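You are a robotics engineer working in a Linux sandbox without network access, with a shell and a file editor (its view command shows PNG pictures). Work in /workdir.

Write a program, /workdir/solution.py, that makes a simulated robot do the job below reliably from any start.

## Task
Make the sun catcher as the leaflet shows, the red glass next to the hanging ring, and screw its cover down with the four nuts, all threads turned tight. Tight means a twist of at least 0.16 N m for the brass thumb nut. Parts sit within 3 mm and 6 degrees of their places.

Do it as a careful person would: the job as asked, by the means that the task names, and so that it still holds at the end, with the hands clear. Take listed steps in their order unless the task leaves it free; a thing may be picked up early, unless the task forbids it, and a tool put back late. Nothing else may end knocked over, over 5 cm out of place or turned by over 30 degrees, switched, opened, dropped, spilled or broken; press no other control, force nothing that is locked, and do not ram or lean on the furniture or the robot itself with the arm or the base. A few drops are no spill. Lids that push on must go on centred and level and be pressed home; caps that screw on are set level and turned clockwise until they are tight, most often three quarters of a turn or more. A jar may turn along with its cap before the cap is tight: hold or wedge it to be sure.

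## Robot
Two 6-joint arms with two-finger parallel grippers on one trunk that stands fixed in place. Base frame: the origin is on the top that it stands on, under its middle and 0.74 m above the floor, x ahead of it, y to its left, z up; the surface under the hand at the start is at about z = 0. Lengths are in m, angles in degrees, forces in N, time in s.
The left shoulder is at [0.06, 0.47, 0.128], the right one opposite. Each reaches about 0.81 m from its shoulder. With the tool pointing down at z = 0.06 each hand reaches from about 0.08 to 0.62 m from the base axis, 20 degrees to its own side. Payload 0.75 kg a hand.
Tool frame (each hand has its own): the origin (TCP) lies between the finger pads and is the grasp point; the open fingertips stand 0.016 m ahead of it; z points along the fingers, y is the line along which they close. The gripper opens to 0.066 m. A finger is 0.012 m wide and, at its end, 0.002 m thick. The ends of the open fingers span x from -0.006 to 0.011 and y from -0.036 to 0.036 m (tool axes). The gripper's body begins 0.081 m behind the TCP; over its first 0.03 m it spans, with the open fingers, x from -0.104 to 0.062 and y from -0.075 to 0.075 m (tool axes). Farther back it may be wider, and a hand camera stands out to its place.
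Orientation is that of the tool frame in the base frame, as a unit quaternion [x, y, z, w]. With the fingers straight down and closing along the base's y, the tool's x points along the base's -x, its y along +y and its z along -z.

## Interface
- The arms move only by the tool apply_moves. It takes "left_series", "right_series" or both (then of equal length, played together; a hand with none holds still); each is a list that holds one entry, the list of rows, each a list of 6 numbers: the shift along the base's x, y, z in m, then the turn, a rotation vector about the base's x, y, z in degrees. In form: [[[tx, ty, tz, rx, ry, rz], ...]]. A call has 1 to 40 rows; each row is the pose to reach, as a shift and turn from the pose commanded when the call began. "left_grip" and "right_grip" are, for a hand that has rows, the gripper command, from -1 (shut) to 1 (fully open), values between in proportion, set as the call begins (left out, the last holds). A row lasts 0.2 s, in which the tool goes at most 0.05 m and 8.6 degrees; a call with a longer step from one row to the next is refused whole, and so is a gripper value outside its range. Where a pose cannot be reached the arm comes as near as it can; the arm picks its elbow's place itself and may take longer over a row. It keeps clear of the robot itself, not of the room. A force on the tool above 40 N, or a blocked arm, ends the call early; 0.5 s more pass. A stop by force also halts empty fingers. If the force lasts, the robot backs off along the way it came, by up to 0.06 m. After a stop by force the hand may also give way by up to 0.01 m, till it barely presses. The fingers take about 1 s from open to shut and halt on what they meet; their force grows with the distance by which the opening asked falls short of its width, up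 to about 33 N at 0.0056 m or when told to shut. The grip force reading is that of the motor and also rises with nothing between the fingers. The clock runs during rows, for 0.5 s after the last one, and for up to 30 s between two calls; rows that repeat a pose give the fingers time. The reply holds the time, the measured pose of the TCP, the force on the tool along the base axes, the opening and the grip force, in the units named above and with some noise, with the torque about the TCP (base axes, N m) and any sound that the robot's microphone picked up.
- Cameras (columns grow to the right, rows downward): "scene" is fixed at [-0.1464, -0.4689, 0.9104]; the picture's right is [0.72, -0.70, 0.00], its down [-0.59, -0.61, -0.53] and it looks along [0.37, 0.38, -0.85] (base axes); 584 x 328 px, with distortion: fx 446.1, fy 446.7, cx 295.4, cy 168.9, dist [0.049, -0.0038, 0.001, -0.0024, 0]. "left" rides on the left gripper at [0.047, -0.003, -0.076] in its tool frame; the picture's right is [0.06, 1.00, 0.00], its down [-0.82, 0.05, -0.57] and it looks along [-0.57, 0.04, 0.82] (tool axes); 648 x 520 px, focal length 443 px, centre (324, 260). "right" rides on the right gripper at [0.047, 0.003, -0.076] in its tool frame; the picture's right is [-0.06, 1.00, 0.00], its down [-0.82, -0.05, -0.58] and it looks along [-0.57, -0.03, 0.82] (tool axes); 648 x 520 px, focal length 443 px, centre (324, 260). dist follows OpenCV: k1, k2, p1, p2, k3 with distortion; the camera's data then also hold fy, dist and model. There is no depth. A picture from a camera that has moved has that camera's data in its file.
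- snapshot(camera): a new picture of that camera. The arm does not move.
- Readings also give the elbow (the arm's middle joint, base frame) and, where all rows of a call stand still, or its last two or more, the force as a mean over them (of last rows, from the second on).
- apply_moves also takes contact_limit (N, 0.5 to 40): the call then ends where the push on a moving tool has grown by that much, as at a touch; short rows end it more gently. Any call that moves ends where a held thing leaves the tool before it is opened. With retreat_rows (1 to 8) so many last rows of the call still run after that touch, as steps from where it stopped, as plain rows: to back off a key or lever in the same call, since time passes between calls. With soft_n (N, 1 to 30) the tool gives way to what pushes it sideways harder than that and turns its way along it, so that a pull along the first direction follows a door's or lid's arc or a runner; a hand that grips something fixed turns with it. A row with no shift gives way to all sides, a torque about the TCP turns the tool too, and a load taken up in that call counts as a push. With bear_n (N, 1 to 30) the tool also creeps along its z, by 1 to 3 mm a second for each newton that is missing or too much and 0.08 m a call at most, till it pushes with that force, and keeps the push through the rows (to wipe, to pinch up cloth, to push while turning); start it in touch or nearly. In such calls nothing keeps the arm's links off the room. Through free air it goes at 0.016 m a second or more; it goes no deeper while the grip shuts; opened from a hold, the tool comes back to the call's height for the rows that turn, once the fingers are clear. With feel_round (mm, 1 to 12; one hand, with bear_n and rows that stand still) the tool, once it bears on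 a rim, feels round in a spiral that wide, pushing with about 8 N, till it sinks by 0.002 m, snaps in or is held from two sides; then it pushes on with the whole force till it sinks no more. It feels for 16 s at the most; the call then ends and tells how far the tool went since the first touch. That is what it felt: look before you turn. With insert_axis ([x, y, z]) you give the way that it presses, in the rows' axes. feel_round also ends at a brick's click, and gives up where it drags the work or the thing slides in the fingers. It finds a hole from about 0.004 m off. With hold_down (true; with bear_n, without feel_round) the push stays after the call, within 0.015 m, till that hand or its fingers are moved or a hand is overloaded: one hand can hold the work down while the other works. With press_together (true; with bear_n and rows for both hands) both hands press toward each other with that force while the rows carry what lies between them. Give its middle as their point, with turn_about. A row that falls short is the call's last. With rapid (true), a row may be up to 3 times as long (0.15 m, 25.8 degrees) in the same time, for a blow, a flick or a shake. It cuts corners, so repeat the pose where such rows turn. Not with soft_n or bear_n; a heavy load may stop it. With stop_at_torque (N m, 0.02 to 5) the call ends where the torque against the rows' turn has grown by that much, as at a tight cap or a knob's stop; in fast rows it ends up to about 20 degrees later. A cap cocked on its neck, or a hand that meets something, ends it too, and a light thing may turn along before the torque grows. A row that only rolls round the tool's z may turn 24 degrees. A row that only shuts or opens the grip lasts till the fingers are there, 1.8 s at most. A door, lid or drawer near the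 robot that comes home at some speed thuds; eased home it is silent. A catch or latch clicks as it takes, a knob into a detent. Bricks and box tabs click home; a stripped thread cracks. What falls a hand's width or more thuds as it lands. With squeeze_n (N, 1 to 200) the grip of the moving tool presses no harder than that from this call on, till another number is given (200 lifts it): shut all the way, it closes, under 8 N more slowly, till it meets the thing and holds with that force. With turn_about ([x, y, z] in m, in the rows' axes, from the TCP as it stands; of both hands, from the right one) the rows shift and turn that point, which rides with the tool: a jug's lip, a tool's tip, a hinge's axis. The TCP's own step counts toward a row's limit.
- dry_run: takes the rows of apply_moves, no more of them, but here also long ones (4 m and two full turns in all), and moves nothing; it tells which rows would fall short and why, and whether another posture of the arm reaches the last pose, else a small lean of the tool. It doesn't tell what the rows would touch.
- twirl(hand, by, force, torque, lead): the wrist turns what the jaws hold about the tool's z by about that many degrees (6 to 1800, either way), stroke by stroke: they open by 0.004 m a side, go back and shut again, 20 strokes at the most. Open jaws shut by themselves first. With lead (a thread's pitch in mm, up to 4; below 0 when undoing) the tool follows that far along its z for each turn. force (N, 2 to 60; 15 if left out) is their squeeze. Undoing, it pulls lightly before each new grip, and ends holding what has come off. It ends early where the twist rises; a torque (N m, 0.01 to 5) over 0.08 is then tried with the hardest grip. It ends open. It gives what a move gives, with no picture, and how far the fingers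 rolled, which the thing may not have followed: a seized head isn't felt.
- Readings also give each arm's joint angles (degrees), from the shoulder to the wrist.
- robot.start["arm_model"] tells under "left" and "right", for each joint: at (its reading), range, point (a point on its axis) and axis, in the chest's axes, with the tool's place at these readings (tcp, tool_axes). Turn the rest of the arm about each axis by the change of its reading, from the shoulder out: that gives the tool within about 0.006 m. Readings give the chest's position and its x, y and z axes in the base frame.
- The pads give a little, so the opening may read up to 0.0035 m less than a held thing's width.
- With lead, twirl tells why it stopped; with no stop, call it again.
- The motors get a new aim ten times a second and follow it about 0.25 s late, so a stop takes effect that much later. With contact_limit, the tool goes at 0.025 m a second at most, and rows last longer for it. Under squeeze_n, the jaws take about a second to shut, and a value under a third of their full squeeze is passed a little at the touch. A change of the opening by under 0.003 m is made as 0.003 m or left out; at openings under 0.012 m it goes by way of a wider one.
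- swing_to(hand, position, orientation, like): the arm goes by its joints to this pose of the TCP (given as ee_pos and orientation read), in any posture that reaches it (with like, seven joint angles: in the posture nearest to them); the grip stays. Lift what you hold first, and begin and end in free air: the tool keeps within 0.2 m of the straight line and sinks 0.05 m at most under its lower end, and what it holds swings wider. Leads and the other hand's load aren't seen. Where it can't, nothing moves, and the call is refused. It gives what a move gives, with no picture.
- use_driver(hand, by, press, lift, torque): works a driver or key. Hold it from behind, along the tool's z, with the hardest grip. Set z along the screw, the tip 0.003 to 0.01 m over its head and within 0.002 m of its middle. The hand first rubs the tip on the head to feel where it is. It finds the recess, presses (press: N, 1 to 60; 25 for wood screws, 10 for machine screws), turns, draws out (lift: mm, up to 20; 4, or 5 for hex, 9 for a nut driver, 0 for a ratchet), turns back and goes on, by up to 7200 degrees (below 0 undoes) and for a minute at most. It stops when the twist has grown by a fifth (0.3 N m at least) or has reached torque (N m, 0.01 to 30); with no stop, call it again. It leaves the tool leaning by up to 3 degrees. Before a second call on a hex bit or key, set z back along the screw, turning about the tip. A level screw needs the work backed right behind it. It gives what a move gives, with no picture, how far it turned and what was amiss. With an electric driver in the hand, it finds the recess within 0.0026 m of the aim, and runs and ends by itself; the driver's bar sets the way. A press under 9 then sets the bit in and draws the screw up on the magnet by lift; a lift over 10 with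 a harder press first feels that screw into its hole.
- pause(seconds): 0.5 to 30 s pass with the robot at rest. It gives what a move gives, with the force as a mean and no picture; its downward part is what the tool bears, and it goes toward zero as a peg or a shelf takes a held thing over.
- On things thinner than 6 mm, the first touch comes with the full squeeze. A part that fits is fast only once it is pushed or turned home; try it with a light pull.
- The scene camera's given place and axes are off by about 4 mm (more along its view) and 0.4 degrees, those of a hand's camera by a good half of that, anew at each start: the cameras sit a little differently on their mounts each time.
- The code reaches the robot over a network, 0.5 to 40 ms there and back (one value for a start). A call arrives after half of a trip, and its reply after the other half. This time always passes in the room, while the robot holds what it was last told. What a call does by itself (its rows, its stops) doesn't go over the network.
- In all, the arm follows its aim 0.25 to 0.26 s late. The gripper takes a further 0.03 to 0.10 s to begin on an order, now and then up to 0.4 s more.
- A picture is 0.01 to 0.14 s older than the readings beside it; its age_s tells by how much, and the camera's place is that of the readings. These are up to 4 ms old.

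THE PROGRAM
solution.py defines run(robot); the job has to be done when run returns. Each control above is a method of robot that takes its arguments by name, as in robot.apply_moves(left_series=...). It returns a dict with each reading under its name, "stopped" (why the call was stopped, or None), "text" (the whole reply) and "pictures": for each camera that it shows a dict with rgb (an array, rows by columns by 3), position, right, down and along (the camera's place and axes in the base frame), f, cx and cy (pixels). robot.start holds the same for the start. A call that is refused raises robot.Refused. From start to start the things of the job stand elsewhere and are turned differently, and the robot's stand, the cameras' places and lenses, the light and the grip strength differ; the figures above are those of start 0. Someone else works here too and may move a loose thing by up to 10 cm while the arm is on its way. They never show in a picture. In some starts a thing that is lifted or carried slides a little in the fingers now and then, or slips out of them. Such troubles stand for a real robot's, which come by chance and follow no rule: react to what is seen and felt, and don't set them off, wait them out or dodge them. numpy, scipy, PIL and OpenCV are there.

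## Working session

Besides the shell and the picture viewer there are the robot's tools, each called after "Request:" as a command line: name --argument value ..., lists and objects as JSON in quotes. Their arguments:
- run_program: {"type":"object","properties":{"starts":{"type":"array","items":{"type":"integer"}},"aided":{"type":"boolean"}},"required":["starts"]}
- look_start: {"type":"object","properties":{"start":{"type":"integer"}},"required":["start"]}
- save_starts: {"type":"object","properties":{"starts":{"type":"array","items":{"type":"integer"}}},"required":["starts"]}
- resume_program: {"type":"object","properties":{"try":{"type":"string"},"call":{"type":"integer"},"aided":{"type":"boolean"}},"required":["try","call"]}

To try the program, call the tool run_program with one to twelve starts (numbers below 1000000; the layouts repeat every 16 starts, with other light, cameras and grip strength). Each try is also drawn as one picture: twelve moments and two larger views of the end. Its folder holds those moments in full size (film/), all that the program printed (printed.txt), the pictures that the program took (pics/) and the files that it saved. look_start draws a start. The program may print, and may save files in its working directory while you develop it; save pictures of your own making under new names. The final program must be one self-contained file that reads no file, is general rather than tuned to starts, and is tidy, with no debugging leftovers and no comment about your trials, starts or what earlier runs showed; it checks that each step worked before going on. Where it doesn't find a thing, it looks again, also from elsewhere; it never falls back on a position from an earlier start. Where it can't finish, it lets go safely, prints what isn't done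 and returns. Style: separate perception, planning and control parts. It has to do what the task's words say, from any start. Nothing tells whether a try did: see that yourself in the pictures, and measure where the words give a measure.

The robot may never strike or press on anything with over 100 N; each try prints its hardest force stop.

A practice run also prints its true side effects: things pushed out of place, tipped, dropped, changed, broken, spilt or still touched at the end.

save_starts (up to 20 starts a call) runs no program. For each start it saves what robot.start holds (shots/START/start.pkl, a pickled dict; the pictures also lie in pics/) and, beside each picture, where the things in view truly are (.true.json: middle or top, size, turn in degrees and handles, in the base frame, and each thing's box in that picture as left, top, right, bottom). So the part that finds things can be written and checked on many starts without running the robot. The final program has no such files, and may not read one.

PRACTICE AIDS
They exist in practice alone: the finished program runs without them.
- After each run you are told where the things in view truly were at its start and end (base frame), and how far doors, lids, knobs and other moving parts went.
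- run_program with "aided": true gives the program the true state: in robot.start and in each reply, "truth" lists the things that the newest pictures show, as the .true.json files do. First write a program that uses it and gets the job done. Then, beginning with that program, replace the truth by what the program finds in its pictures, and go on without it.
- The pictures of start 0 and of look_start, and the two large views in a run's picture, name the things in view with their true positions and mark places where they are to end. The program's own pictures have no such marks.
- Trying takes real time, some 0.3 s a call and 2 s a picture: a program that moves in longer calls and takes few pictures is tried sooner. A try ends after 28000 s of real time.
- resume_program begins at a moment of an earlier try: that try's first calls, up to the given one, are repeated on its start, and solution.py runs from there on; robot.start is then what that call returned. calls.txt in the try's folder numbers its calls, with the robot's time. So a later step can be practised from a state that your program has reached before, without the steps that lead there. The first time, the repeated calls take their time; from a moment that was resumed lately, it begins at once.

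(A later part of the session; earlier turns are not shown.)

```bash
cd /workdir && grep -h -B2 -A2 "press . -> : " runs/025_*/trace.txt | grep -v '^--' | cut -c1-130 | awk '/press/{print p2; print $0; getline; print; print ""} {p2=$0}' | sed 's/stopped in row 3 //' | head -120
```

```text
 310  361.0      offset R -> <1.0 0.7 6.8|0.3 -0.3 0.2> 
 311  364.7      press R -> : [0.0003, -0.0001, -0.0067] | (right hand): it sank and bears again, or is held from
 311  364.7      offset R -> <2.9 1.9 -0.6|1.2 -1.0 -0.8> 

 346  402.3      offset R -> <0.3 1.4 10.1|0.6 -0.4 -0.3> 
 347  409.6      press R -> : [0.0004, -0.0048, -0.0051] | (right hand): it sank and bears again, or is held from
 347  409.6      offset R -> <0.8 -2.9 5.2|1.7 -1.0 -0.5> 

 485  569.0      offset R -> <1.0 0.1 12.7|0.5 -0.0 -0.1> 
 486  573.4      press R -> : [-0.0018, -0.0017, -0.0064] | (right hand): it sank and bears again, or is held fro
 486  573.4      offset R -> <-0.8 -1.6 6.3|0.1 -0.1 0.1> 

 571  746.0      offset L -> <0.2 -0.7 11.4|-0.2 -0.0 0.3> 
 572  748.4      press L -> : [0.0, 0.0003, -0.0056] | (left hand): it sank and bears again, or is held from two 
 572  748.4      offset L -> <0.3 -0.4 5.6|0.0 -0.1 0.2> 

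 704  974.5      offset L -> <0.2 0.0 13.2|-0.1 -0.1 -0.1> 
 705  977.1      press L -> : [-0.0002, 0.0, -0.0058] | (left hand): it sank and bears again, or is held from two
 705  977.1      offset L -> <0.0 -0.0 7.3|0.0 -0.1 -0.2> 

 245  276.0      offset L -> <0.9 -0.2 8.9|-0.2 0.1 0.1> 
 246  279.4      press L -> : [-0.0002, 0.0, -0.0079] | (left hand): it sank and bears again, or is held from two
 246  279.4      offset L -> <0.9 -0.2 1.0|-0.3 -0.0 0.1> 

 309  348.1      offset R -> <-0.5 -0.3 6.8|-0.2 0.0 0.0> 
 310  365.8      press R -> : [0.0003, -0.0001, -0.0001] F[-0.  0.  9.] 
 310  365.8      offset R -> <-0.1 0.9 0.9|0.4 -0.1 0.5> 

 395  469.8      offset R -> <-0.5 0.0 8.0|-0.0 0.0 -0.2> 
 396  472.3      press R -> : [0.0012, -0.0001, -0.0049] | (right hand): it sank and bears again, or is held from
 396  472.3      offset R -> <1.0 0.1 3.1|0.6 -0.6 -0.2> 

 751 1097.1      offset L -> <-0.3 -0.1 10.8|-0.3 0.2 -0.0> 
 752 1114.8      press L -> : [-0.0002, 0.002, -0.0023] F[ 1. -1.  8.] 
 752 1114.8      offset L -> <0.4 0.8 4.4|-2.4 -1.4 0.7> 

 314  356.1      offset R -> <-0.1 0.5 8.7|0.2 0.0 0.2> 
 315  358.8      press R -> : [0.0, -0.0001, -0.0079] | (right hand): it sank and bears again, or is held from tw
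 315  358.8      offset R -> <0.0 0.3 1.0|-0.1 -0.1 0.2> 

 587  794.9      offset L -> <-0.8 -0.2 11.7|0.1 0.1 -0.1> 
 588  804.3      press L -> : [-0.0053, 0.0055, -0.0064] | (left hand): it sank and bears again, or is held from 
 588  804.3      offset L -> <-5.6 5.3 5.2|-0.5 -0.7 0.5> 

 223  239.1      offset R -> <0.4 1.0 7.5|0.4 -0.3 0.1> 
 224  256.6      press R -> : [0.0005, 0.0002, 0.0] F[-1. -1.  8.] 
 224  256.6      offset R -> <2.1 1.2 2.0|0.4 -0.4 -0.3> 

 107  120.9      offset R -> <1.0 0.8 8.7|0.3 -0.1 -0.1> 
 108  124.7      press R -> : [-0.0012, -0.0011, -0.0078] | (right hand): it sank and bears again, or is held fro
 108  124.7      offset R -> <-0.4 -0.5 1.0|0.0 0.1 0.1> 

 193  206.0      offset R -> <-0.0 0.3 9.2|0.0 0.1 -0.0> 
 194  209.1      press R -> : [0.0009, 0.0006, -0.0081] | (right hand): it sank and bears again, or is held from 
 194  209.1      offset R -> <1.1 1.1 1.1|0.6 -0.4 -0.1> 

 159  172.3      offset R -> <0.4 0.7 8.7|0.0 -0.3 0.1> 
 160  176.6      press R -> : [-0.0006, -0.0017, -0.0077] | (right hand): it sank and bears again, or is held fro
 160  176.6      offset R -> <-0.3 -0.9 1.2|0.2 0.1 0.3> 

 294  336.2      offset R -> <0.8 0.3 8.9|0.2 -0.5 0.1> 
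 295  340.6      press R -> : [-0.0006, -0.0014, -0.0078] | (right hand): it sank and bears again, or is held fro
 295  340.6      offset R -> <0.4 -0.8 0.8|0.6 -0.4 0.3> 

 379  439.1      offset R -> <1.0 2.8 18.9|1.1 -0.6 0.1> 
 380  446.1      press R -> : [-0.0012, -0.0053, -0.0074] | (right hand): it sank and bears again, or is held fro
 380  446.1      offset R -> <-0.1 -2.5 11.5|0.8 -0.3 0.5> 

 272  309.9      offset L -> <0.4 -0.6 8.6|-0.1 -0.2 0.1> 
 273  312.7      press L -> : [-0.0001, 0.0007, -0.0078] | (left hand): it sank and bears again, or is held from 
 273  312.7      offset L -> <0.2 0.3 0.7|-0.1 -0.2 0.1> 

 245  288.8      offset R -> <0.3 0.8 9.5|0.2 -0.3 0.1> 
 246  291.9      press R -> : [-0.0002, -0.0006, -0.0075] | (right hand): it sank and bears again, or is held fro
 246  291.9      offset R -> <0.0 0.5 1.8|0.5 -0.3 0.1> 

 274  319.2      offset R -> <0.2 0.1 9.1|-0.0 -0.3 0.1> 
 275  322.6      press R -> : [-0.0004, -0.0011, -0.0079] | (right hand): it sank and bears again, or is held fro
 275  322.6      offset R -> <0.1 -0.8 1.1|0.4 -0.1 0.1> 

 337  380.6      offset R -> <0.8 -0.1 9.1|0.2 -0.2 -0.0> 
 338  383.3      press R -> : [-0.0006, -0.0001, -0.0083] | (right hand): it sank and bears again, or is held fro
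 338  383.3      offset R -> <0.1 -0.3 1.1|0.2 0.1 -0.1> 
```

```bash
cd /workdir && awk '$1>=566 && $1<=690' runs/025_start10/trace.txt | grep -v "grip L\|settle\|roll  -> -" | cut -c1-210 | head -60; grep -h "grip_nut" runs/025_*/trace.txt | awk '{d=$6-$8; if($8>0.5){n++; s+=d; q+=d*d; if(d>1.8||d<-1.8)b++}} END{print n,s/n,sqrt(q/n-(s/n)^2),b}'
```

```text
 567  743.6      refit #617 -> <-0.0 -0.0 -0.1|-0.1 0.1 -0.3> s0.81 v0.76 
 567  743.6      offset L -> <-1.8 0.6 14.6|0.5 0.3 -0.6> 
 569  744.7      refit #619 -> <0.0 -0.0 -0.1|-0.2 -0.2 -0.4> s0.82 v0.75 
 569  744.7      offset L -> <-0.1 -0.2 14.9|0.1 -0.1 -0.5> 
 571  746.0      offset L -> <0.2 -0.7 11.4|-0.2 -0.0 0.3> 
 572  748.4      press L -> : [0.0, 0.0003, -0.0056] | stopped in row 3 (left hand): it sank and bears again, or is held from two sides; the commanded pose is now the measured one F[-0. -1.  7.] 
 572  748.4      offset L -> <0.3 -0.4 5.6|0.0 -0.1 0.2> 
 572  748.4    offset L -> <0.3 -0.4 5.6|0.0 -0.1 0.2> 
 573  756.3    roll  -> 160 False q6 162 tw 0.13 gf 34  ver [344   8  24] y-107 t0 nut [304  83  49] y-156 t1 nut [382 -65  34] y-157 t0 
 575  758.9  = L 
 575  758.9  confirm brass2 L
 575  758.9    refit #625 -> <0.3 -0.1 4.2|-1.7 0.9 0.1> s0.80 v1.00 
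 575  758.9    sits #625 brass2 -> True 
 575  758.9  = True 
 575  758.9  DONE brass2 state 576 [345 4 13 y-107 t1]
 575  758.9  run_down brass2
 579  763.9    track #629 True <1.1 1.6 -1.3|0.3 -0.3 0.9>
 579  763.9    refit #629 -> <0.5 -0.1 4.2|-1.7 1.3 0.0> s0.77 v1.00 
 583  768.0    grip_nut  -> h 7.2 exp 5.6 frame [346 5 11 y-106 t0] 
 584  781.0    roll  -> 330 False q6 165 tw 0.16 gf 33  ver [344   8  24] y-107 t0 nut [305  82  39] y41 t0 nut [382 -65  34] y-158 t0 
 588  788.1    refit #639 -> <0.6 0.2 3.9|-0.8 0.7 -0.1> s0.71 v1.00 
 593  792.6    grip_nut  -> h 6.9 exp 4.6 frame [345 6 11 y-106 t0] 
 594  800.3    roll  -> 330 False q6 165 tw 0.08 gf 33  ver [343  10  24] y-107 t0 nut [304  84  38] y70 t0 nut [381 -63  34] y-158 t0 
 598  807.6    track #649 True <-1.3 2.3 -0.0|-0.0 -0.0 -0.0>
 598  807.6    refit #649 -> <0.9 0.3 3.4|-0.9 0.1 -0.1> s0.74 v1.00 
 601  810.6    grip_nut  -> h 6.4 exp 3.7 frame [344 9 11 y-106 t0] 
 602  823.2    roll  -> 330 False q6 165 tw 0.16 gf 33  ver [342  12  24] y-107 t0 nut [303  86  37] y100 t0 nut [380 -61  34] y-158 t0 
 606  830.5    refit #658 -> <0.6 0.2 2.0|-0.7 1.0 0.1> s0.76 v1.00 
 610  834.0    grip_nut  -> h 5.0 exp 5.0 frame [344 8 11 y-106 t0] 
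 611  845.0    roll  -> 330 False q6 165 tw 0.14 gf 33  ver [342  12  24] y-107 t0 nut [303  86  36] y131 t0 nut [380 -61  34] y-158 t0 
 615  852.1    refit #667 -> <0.5 0.0 0.7|-1.2 1.3 0.6> s0.74 v1.00 
 620  856.5    grip_nut  -> h 3.7 exp 4.1 frame [344 9 11 y-106 t0] 
 621  869.5    roll  -> 330 False q6 165 tw 0.07 gf 33  ver [342  12  24] y-107 t0 nut [302  86  35] y160 t0 nut [380 -61  34] y-158 t0 
 625  876.6    refit #678 -> <0.6 0.1 0.4|-0.5 0.7 0.2> s0.72 v1.00 
 629  880.3    grip_nut  -> h 3.4 exp 3.2 frame [343 8 11 y-105 t0] 
 630  887.6    roll  -> 330 False q6 165 tw 0.14 gf 33  ver [341  12  24] y-107 t0 nut [301  86  34] y-170 t0 nut [379 -61  34] y-157 t0 
 634  895.1    refit #687 -> <0.7 0.3 -0.4|-0.3 0.7 0.0> s0.76 v1.00 
 637  897.9    grip_nut  -> h 2.6 exp 2.3 frame [342 8 12 y-106 t0] 
 638  903.9    roll  -> 330 True q6 -63 tw -0.19 gf 33 stopped in row 12 (left hand): the torque grew by the amount asked; the commanded pose is now the measured one ver [340  12  24] y-107 t0 nut [300  86  33]
 642  908.8    refit #695 -> <0.4 0.4 -0.8|-1.1 1.2 0.2> s0.81 v1.00 
 646  912.4    grip_nut  -> h 2.2 exp 2.0 frame [342 9 11 y-106 t0] 
 647  913.5    roll  -> 330 True q6 -152 tw -0.33 gf 33 stopped in row 3 (left hand): the torque grew by the amount asked; the commanded pose is now the measured one ver [340  13  24] y-107 t0 nut [301  86  33]
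 651  917.4    track #705 True <-3.2 -0.6 -0.1|-0.1 0.1 -4.9>
 651  917.4    refit #705 -> <0.6 0.4 -0.6|-0.5 1.0 0.1> s0.75 v1.00 
 654  920.0    grip_nut  -> h 2.4 exp 2.0 frame [339 8 11 y-111 t0] 
 655  921.1    roll  -> 330 True q6 -154 tw -0.30 gf 33 stopped in row 3 (left hand): the torque grew by the amount asked; the commanded pose is now the measured one ver [338  12  24] y-112 t0 nut [304  89  33]
 659  925.0    refit #713 -> <0.5 0.5 -0.5|-0.4 1.3 0.0> s0.75 v1.00 
 662  928.0    grip_nut  -> h 2.5 exp 1.9 frame [340 8 11 y-111 t0] 
 663  929.1    roll  -> 330 True q6 -150 tw -0.34 gf 33 stopped in row 3 (left hand): the torque grew by the amount asked; the commanded pose is now the measured one ver [338  12  24] y-112 t0 nut [304  89  33]
 665  931.6  !! run_down the nut does not go down its thread
 665  931.6  recover 
 665  931.6  run_down brass2
 668  933.2    refit #722 -> <-0.2 -0.4 -2.7|0.5 -0.9 -0.0> s0.74 v1.00 
 671  936.3    grip_nut  -> h 0.3 exp 1.9 frame [341 8 11 y-111 t0] 
 672  937.5    roll  -> 330 True q6 -149 tw -0.35 gf 34 stopped in row 3 (left hand): the torque grew by the amount asked; the commanded pose is now the measured one ver [338  12  24] y-112 t0 nut [305  89  33]
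 676  941.6    refit #730 -> <0.1 -0.1 -1.9|1.3 -1.7 0.1> s0.75 v1.00 
 679  944.6    grip_nut  -> h 1.1 exp 1.8 frame [340 7 11 y-111 t0] 
 680  945.8    roll  -> 330 True q6 -147 tw -0.43 gf 34 stopped in row 3 (left hand): the torque grew by the amount asked; the commanded pose is now the measured one ver [338  12  24] y-112 t0 nut [305  89  33]
 682  948.3  = True 
 682  948.3  DONE brass2 state 682 [340 7 11 y-111 t0]
315 0.880317 0.778721 21
```

```bash
cd /workdir && ls && wc -l src/*.py && cat src/00_head.py src/10_geometry.py src/20_shapes.py
```

```text
dev
pics
runs
shots
solution.py
src
start0
    28 src/00_head.py
   170 src/10_geometry.py
   212 src/20_shapes.py
   464 src/30_perception.py
   142 src/35_bench.py
   341 src/40_planning.py
   279 src/50_control.py
   603 src/60_job.py
  2239 total
"""Assemble the sun catcher: glass into the frame, cover over the studs, four nuts tight.

The file has five parts: geometry, the shapes of the parts, perception, planning and
control. The job at the end strings them together in the leaflet's order.
"""

import contextlib
import itertools
from dataclasses import dataclass
from functools import cached_property

import cv2
import numpy as np
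from scipy.optimize import least_squares
from scipy.spatial.transform import Rotation

MM = 0.001
DEG = np.pi / 180


class Trouble(Exception):
    """A step did not work out."""


class GivingUp(Exception):
    """A step did not work out however often it was tried."""


# ======================================================================
# Geometry
# ======================================================================

UP = np.array([0.0, 0.0, 1.0])


def unit(v):
    return np.asarray(v, float) / np.linalg.norm(v, axis=-1, keepdims=True)


def rotation(vector):
    return cv2.Rodrigues(np.asarray(vector, float))[0]


def rotation_vector(matrix):
    return Rotation.from_matrix(matrix[:3, :3]).as_rotvec()


def rotation_toward(axis):
    """The least turn that brings the z axis to this direction."""
    axis = unit(axis)
    normal = np.array([-axis[1], axis[0], 0.0])
    return rotation(normal * np.arctan2(np.linalg.norm(normal), axis[2]) / max(np.linalg.norm(normal), 1e-12))


def pose(position=(0.0, 0.0, 0.0), turn=(0.0, 0.0, 0.0)):
    """A 4 x 4 pose from a position and a rotation (matrix or vector)."""
    turn = np.asarray(turn, float)
    result = np.eye(4)
    result[:3, :3] = turn if turn.ndim == 2 else rotation(turn)
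    result[:3, 3] = position
    return result


def level_pose(position, yaw):
    return pose(position, (0.0, 0.0, yaw))


def inverse(t):
    return pose(-t[:3, :3].T @ t[:3, 3], t[:3, :3].T)


def apply(t, points):
    return np.asarray(points) @ t[:3, :3].T + t[:3, 3]


def shifted(t, shift):
    return pose(t[:3, 3] + shift, t[:3, :3])


def nudged(t, step):
    """The pose shifted by step[:3] and turned about its own origin by step[3:]."""
    return pose(t[:3, 3] + step[:3], rotation(step[3:]) @ t[:3, :3])


def difference(target, start):
    """The step for which nudged(start, step) is target."""
    return np.r_[target[:3, 3] - start[:3, 3], rotation_vector(target[:3, :3] @ start[:3, :3].T)]


def yaw_of(t):
    return np.arctan2(t[1, 0] - t[0, 1], t[0, 0] + t[1, 1])


def tilt_of(t):
    return np.arccos(np.clip(t[2, 2], -1.0, 1.0))


def wrap(angle, period=2 * np.pi):
    return (angle + period / 2) % period - period / 2


def heading(angle):
    return np.array([np.cos(angle), np.sin(angle), 0.0])


def flat_distance(a, b):
    return float(np.hypot(a[0] - b[0], a[1] - b[1]))


def circle(radius, count, z=0.0, phase=0.0):
    angles = phase + np.arange(count) * 2 * np.pi / count
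    return np.c_[radius * np.cos(angles), radius * np.sin(angles), np.full(count, z)]


def hand_pose(position, yaw, pitch=0.0):
    """Fingers down, the camera looking toward yaw; a pitch above 0 steepens its view."""
    down = np.diag([-1.0, 1.0, -1.0])
    return pose(position, rotation((0, 0, yaw)) @ rotation((0, pitch, 0)) @ down)


class Kinematics:
    """The nominal chain of one arm."""

    JOINTS = [0, 1, 3, 4, 5, 6]
    MARGIN = np.radians([6.0, 4.0, 7.0, 6.0, 4.0, 9.0])

    def __init__(self, start, side):
        model, chest = start["arm_model"][side], np.array(start["chest position"])
        self.home = np.radians(model["at"])[self.JOINTS]
        self.points = np.array(model["point"])[self.JOINTS] + chest
        self.axes = unit(np.array(model["axis"])[self.JOINTS])
        self.limits = np.radians(model["range"])[self.JOINTS]
        tool_axes = Rotation.from_matrix(np.array(model["tool_axes"]).T).as_matrix()
        self.tool = pose(np.array(model["tcp"]) + chest, tool_axes)
        self.shoulder = self.points[1]
        self.clockwise = -np.sign(self.axes[5, 2])

    def chain(self, q):
        """The tool's pose, and each joint's axis and a point on it."""
        turn, shift = np.eye(3), np.zeros(3)
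        axes, points = np.empty((6, 3)), np.empty((6, 3))
        for i, angle in enumerate(q - self.home):
            axes[i], points[i] = turn @ self.axes[i], turn @ self.points[i] + shift
            turn = turn @ rotation(self.axes[i] * angle)
            shift = points[i] - turn @ self.points[i]
        return pose(shift, turn) @ self.tool, axes, points

    def forward(self, q):
        return self.chain(q)[0]

    def jacobian(self, q):
        tool, axes, points = self.chain(q)
        return tool, np.vstack([np.cross(axes, tool[:3, 3] - points).T, axes.T])

    def levers(self, q):
        """How far out the wrist hangs from the shoulder and from the elbow."""
        _, axes, points = self.chain(q)
        result = np.zeros(6)
        for i in (1, 2):
            result[i] = np.cross(points[4] - points[i], -UP) @ axes[i]
        return result

    def solve(self, target, seed):
        """The joints near seed that give target, or None. Limits are not checked."""
        q = np.array(seed, float)
        for _ in range(60):
            tool, jacobian = self.jacobian(q)
            error = difference(target, tool)
            if np.abs(error).max() < 2e-6:
                return q
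            step = np.linalg.solve(jacobian.T @ jacobian + 1e-6 * np.eye(6), jacobian.T @ error)
            q += step * min(1.0, 0.4 / np.abs(step).max())
        return None

    def seed(self, target):
        """A rough elbow-up posture for a downward target."""
        q = self.home.copy()
        now, wanted = self.tool[:3, 3] - self.shoulder, target[:3, 3] - self.shoulder
        swing = wrap(np.arctan2(wanted[1], wanted[0]) - np.arctan2(now[1], now[0]))
        q[0] += swing * np.sign(self.axes[0, 2])
        roll = wrap(rotation_vector(target[:3, :3] @ self.forward(q)[:3, :3].T)[2])
        q[5] = wrap(q[5] - roll * self.clockwise)
        return q

    def between(self, first, last, share):
        """A posture on the way: round the shoulder and about the wrist by the joints, else in a straight line."""
        middle = first + share * (last - first)
        ends = [self.forward(np.r_[middle[0], q[1:5], middle[5]]) for q in (first, last)]
        q = self.solve(nudged(ends[0], share * difference(ends[1], ends[0])), middle)
        return middle if q is None else q

    def rolled(self, q, wrist):
        """The posture with the wrist at this angle, counted clockwise from above."""
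        return np.r_[q[:5], self.clockwise * wrist]

    def allowed(self, q, share=1.0):
        """Whether the joints keep this share of their margins from their limits."""
        return bool(np.all((q > self.limits[:, 0] + share * self.MARGIN) & (q < self.limits[:, 1] - share * self.MARGIN)))
# ======================================================================
# The shapes and colours of the parts
# ======================================================================

FULL_OPENING = 0.066
FINGER_TIP = 16 * MM  # ahead of the TCP
PAD_MIDDLE = 3 * MM  # along the tool's x

PLATE_RADIUS = 95 * MM
FRAME_TOP = 12 * MM
POCKET_FLOOR = 3 * MM
STUD_CIRCLE, STUD_RADIUS, STUD_TOP = 83 * MM, 3 * MM, 40 * MM
RING_CIRCLE, RING_RADIUS = 105 * MM, 11 * MM
COVER_THICKNESS, COVER_STORED_TOP, COVER_HOLE_RADIUS = 6 * MM, 26 * MM, 3.75 * MM
GLASS_HEIGHT, GLASS_BEVEL, GLASS_BEVEL_HEIGHT = 18 * MM, 1.2 * MM, 1.8 * MM
COVER_TOP = POCKET_FLOOR + GLASS_HEIGHT + COVER_THICKNESS
WEDGE_INNER, WEDGE_OUTER, SUN_APOTHEM = 34 * MM, 69 * MM, 21 * MM
WEDGE_MIDDLE = (WEDGE_INNER + WEDGE_OUTER) / 2
NUT_RADIUS, NUT_HEIGHT, NUT_BORE, NUT_BEVEL, NUT_COLLAR = 11.15 * MM, 13 * MM, 4.4 * MM, 0.5 * MM, 3 * MM
THREAD_PITCH, THREAD_LENGTH = 1 * MM, 6 * MM  # a nut slides down its stud to this far above the cover
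LEAFLET_WIDTH, LEAFLET_DEPTH, LEAFLET_HEIGHT = 0.42, 0.193, 0.265
EIGHTH = np.pi / 4


def ramp(x):
    return np.clip(x + 0.5, 0.0, 1.0)


@dataclass(frozen=True)
class Paint:
    """A range of hues (degrees) and of saturations."""

    hues: tuple
    saturations: tuple
    darkest: float = 0.12
    shaded_walls: bool = False

    def likeness(self, hsv):
        middle, half = np.mean(self.hues), np.ptp(self.hues) / 2
        hue = ramp((half - np.abs(wrap(hsv[..., 0] - middle, 360))) / (2 + 0.2 * half))
        saturation = ramp((hsv[..., 1] - self.saturations[0]) / 0.1) * ramp((self.saturations[1] - hsv[..., 1]) / 0.08)
        return hue * saturation * ramp((hsv[..., 2] - self.darkest) / 0.06)


PAINTS = {
    "red": Paint((-14, 10), (0.5, 1.1)),
    "orange": Paint((11, 25), (0.72, 1.1), 0.3),
    "amber": Paint((34, 54), (0.65, 1.1), 0.3),
    "green": Paint((90, 135), (0.42, 1.1)),
    "blue": Paint((208, 245), (0.45, 1.1)),
    "brass": Paint((29, 56), (0.55, 1.1)),
    "wood": Paint((17, 34), (0.5, 0.92), shaded_walls=True),
}


def octagon(apothem, z=0.0, phase=0.0):
    return circle(apothem / np.cos(EIGHTH / 2), 8, z, phase)


def trapezoid(inner, outer, half_spoke, z=0.0):
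    """One eighth of the ring between two radii, along x, less half a spoke on either side."""
    near, far = np.array([inner, outer]) * np.tan(EIGHTH / 2) - half_spoke / np.cos(EIGHTH / 2)
    return np.array([[inner, -near, z], [outer, -far, z], [outer, far, z], [inner, near, z]])


def sides(polygon):
    return np.stack([polygon, np.roll(polygon, -1, axis=0)], axis=1)


def outside_by(polygon, points):
    """Roughly how far points lie outside a convex, anticlockwise polygon, seen from above."""
    normals = unit(np.cross(np.roll(polygon, -1, axis=0) - polygon, UP))
    return (points @ normals.T - (polygon * normals).sum(axis=1)).max(axis=-1)


class Plate:
    """The top face of a fretted disc. Its x axis runs along a spoke.

    Windows 0 to 7 go round from that spoke and window 8 is in the middle. Glass stands
    out of those that are filled.
    """

    paint = PAINTS["wood"]
    area = np.pi * PLATE_RADIUS ** 2

    def __init__(self, apothem, inner, outer, half_spoke, filled=()):
        window = trapezoid(inner, outer, half_spoke)
        self.windows = [apply(level_pose((0, 0, 0), (k + 0.5) * EIGHTH), window) for k in range(8)] + [octagon(apothem)]
        self.filled = [self.windows[k] for k in filled]
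        self.rim = circle(PLATE_RADIUS, 120)
        self.corners = self.rim[::5] - COVER_THICKNESS * UP
        whole = np.concatenate([sides(w[::-1]) for w in self.windows])
        cuts = np.linspace(whole[:, 0], whole[:, 1], 7, axis=1)
        self.all_edges = np.concatenate([sides(self.rim), np.stack([cuts[:, :-1], cuts[:, 1:]], axis=2).reshape(-1, 2, 3)])

    def edges(self, eye):
        """The edges to look for from eye, each with the part on its left."""
        middles = self.all_edges.mean(axis=1)
        sight = middles + (eye - middles) / max(eye[2], 0.03) * np.array([5 * MM, 9 * MM])[:, None, None]
        clear = np.ones(len(middles), bool)
        for window in self.filled:
            clear &= (outside_by(window, sight) > 0.8 * MM).all(axis=0)
        return self.all_edges[clear]


class Solid:
    """A prism with a bevel round its top, and its origin in its middle.

    rings are its outlines from the foot up to the bevel and on top; hole is that of a bore.
    turns are guesses at its yaw, one of which is near whichever way it lies, and
    flanks are the directions of the side faces on which it may come to stand.
    """

    def __init__(self, paint, rings, turns, flanks, hole=np.empty((0, 3))):
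        self.paint, self.corners = paint, np.concatenate(rings)
        tilts = [np.zeros(3)] + [heading(k * np.pi / 3) * 22 * DEG for k in range(6)]
        self.attitudes = [rotation(tilt) @ rotation(yaw * UP) for yaw in turns for tilt in tilts]
        self.attitudes += [rotation(yaw * UP) @ rotation((0, np.pi / 2, 0)) @ rotation(-flank * UP)
                           for yaw in np.radians(np.arange(0, 360, 15)) for flank in flanks]
        self.creases = np.concatenate([sides(ring) for ring in rings[1:]])
        below = np.concatenate(rings[:-1])
        self.facing = unit(np.cross(self.creases[:, 1] - self.creases[:, 0], self.creases[:, 0] - below))
        self.drop = np.linalg.norm(np.cross(unit(self.creases[:, 1] - self.creases[:, 0]), self.creases[:, 0] - below), axis=1)
        self.hole = sides(hole[::-1])
        self.height = np.ptp(self.corners[:, 2])
        moments = cv2.moments((rings[-2][:, :2] / MM).astype(np.float32))
        self.area = moments["m00"] * MM ** 2
        self.centroid = np.array([moments["m10"], moments["m01"], 0.0]) / moments["m00"] * MM

    def silhouette(self, eye):
        rays = (self.corners - eye) @ rotation_toward(eye)
        hull = cv2.convexHull((rays[:, :2] / -rays[:, 2:] * 1000).astype(np.float32), returnPoints=False)
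        return sides(self.corners[hull.ravel()])

    def edges(self, eye):
        """The silhouette, and each crease that has a face wide enough to see below it."""
        if eye[2] < self.height:
            return self.silhouette(eye)
        sight = eye - self.creases[:, 0]
        width = self.drop * (self.facing * sight).sum(axis=1) / (sight ** 2).sum(axis=1)
        return np.concatenate([self.silhouette(eye), self.creases[width > 0.008], self.hole])


def glass(colour, sunk=0.0):
    """The sun or a wedge, less its sunk foot. The x axis runs square to two parallel faces, outward for a wedge."""
    top = GLASS_HEIGHT / 2
    rings = []
    for z, inset in ((sunk - top, 0.0), (top - GLASS_BEVEL_HEIGHT, 0.0), (top, GLASS_BEVEL)):
        if colour == "amber":
            rings.append(octagon(SUN_APOTHEM - inset, z, EIGHTH / 2))
        else:
            rings.append(trapezoid(WEDGE_INNER + inset, WEDGE_OUTER - inset, 6 * MM + inset, z) - [WEDGE_MIDDLE, 0, 0])
    period, flanks = (45, [0]) if colour == "amber" else (360, [0, 112.5, -112.5])
    return Solid(PAINTS[colour], rings, np.radians(np.arange(0, period, 15)), np.radians(flanks))


def nut():
    top = NUT_HEIGHT / 2
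    profile = [(0.6 * NUT_RADIUS, -top), (NUT_RADIUS, NUT_COLLAR - top), (NUT_RADIUS, top - NUT_BEVEL), (NUT_RADIUS - NUT_BEVEL, top)]
    return Solid(PAINTS["brass"], [circle(radius, 32, z) for radius, z in profile], [0.0], [0.0], circle(NUT_BORE, 16, top))


def frame_with(filled):
    return Plate(21.6 * MM, 33.4 * MM, 69.6 * MM, 5.4 * MM, filled)


FRAME = frame_with(())
COVER = Plate(18.6 * MM, 36.4 * MM, 66.6 * MM, 8.4 * MM)
WEDGES = ("red", "orange", "green", "blue")
COLOURS = ("amber", *WEDGES)
SOLIDS = {colour: glass(colour) for colour in COLOURS} | {"brass": nut()}
SEATED = {colour: glass(colour, FRAME_TOP - POCKET_FLOOR) for colour in COLOURS} | {"brass": nut()}


def finger_corners(opening, side):
    """Corners of one finger's hull in the tool frame; side is 1 or -1."""
    corners = np.array([[9, 0, 16], [9, 2, 16], [-2, 0, 16], [-2, 2, 16],
                        [20, 6, -40], [20, 27, -40], [-22.5, 6, -40], [-22.5, 27, -40]]) * MM
    return (corners + [0, opening / 2, 0]) * [1, side, 1]


@dataclass(frozen=True)
class Slot:
    """Where a part belongs on the frame: the number of its window, or of its stud."""

    kind: str
    number: int = 0

    def __str__(self):
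        return {"amber": "the sun", "cover": "the cover", "brass": f"the nut on stud {self.number + 1}"}.get(
            self.kind, f"the {self.kind} glass in pocket {self.number + 1}")

    @property
    def places(self):
        """The part's right poses in the axes of the frame's top, whose x points to the ring."""
        glass_top = POCKET_FLOOR + GLASS_HEIGHT - FRAME_TOP
        if self.kind == "cover":
            return [level_pose((glass_top + COVER_THICKNESS) * UP, 2 * k * EIGHTH) for k in range(4)]
        if self.kind == "brass":
            stud = heading((2 * self.number + 1) * EIGHTH) * STUD_CIRCLE
            return [level_pose(stud + (glass_top + COVER_THICKNESS + NUT_HEIGHT / 2) * UP, k * 15 * DEG) for k in range(24)]
        middle = (glass_top - GLASS_HEIGHT / 2) * UP
        if self.kind == "amber":
            return [level_pose(middle, (k + 0.5) * EIGHTH) for k in range(8)]
        angle = (self.number + 0.5) * EIGHTH
        return [level_pose(middle + heading(angle) * WEDGE_MIDDLE, angle)]


GLASS_SLOTS = [Slot("amber", 8), Slot("red", 0), Slot("red", 7), Slot("orange", 1), Slot("orange", 6),
               Slot("blue", 3), Slot("blue", 4), Slot("green", 2), Slot("green", 5)]
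COVER_SLOT = Slot("cover")
NUT_SLOTS = [Slot("brass", k) for k in (0, 2, 1, 3)]
```

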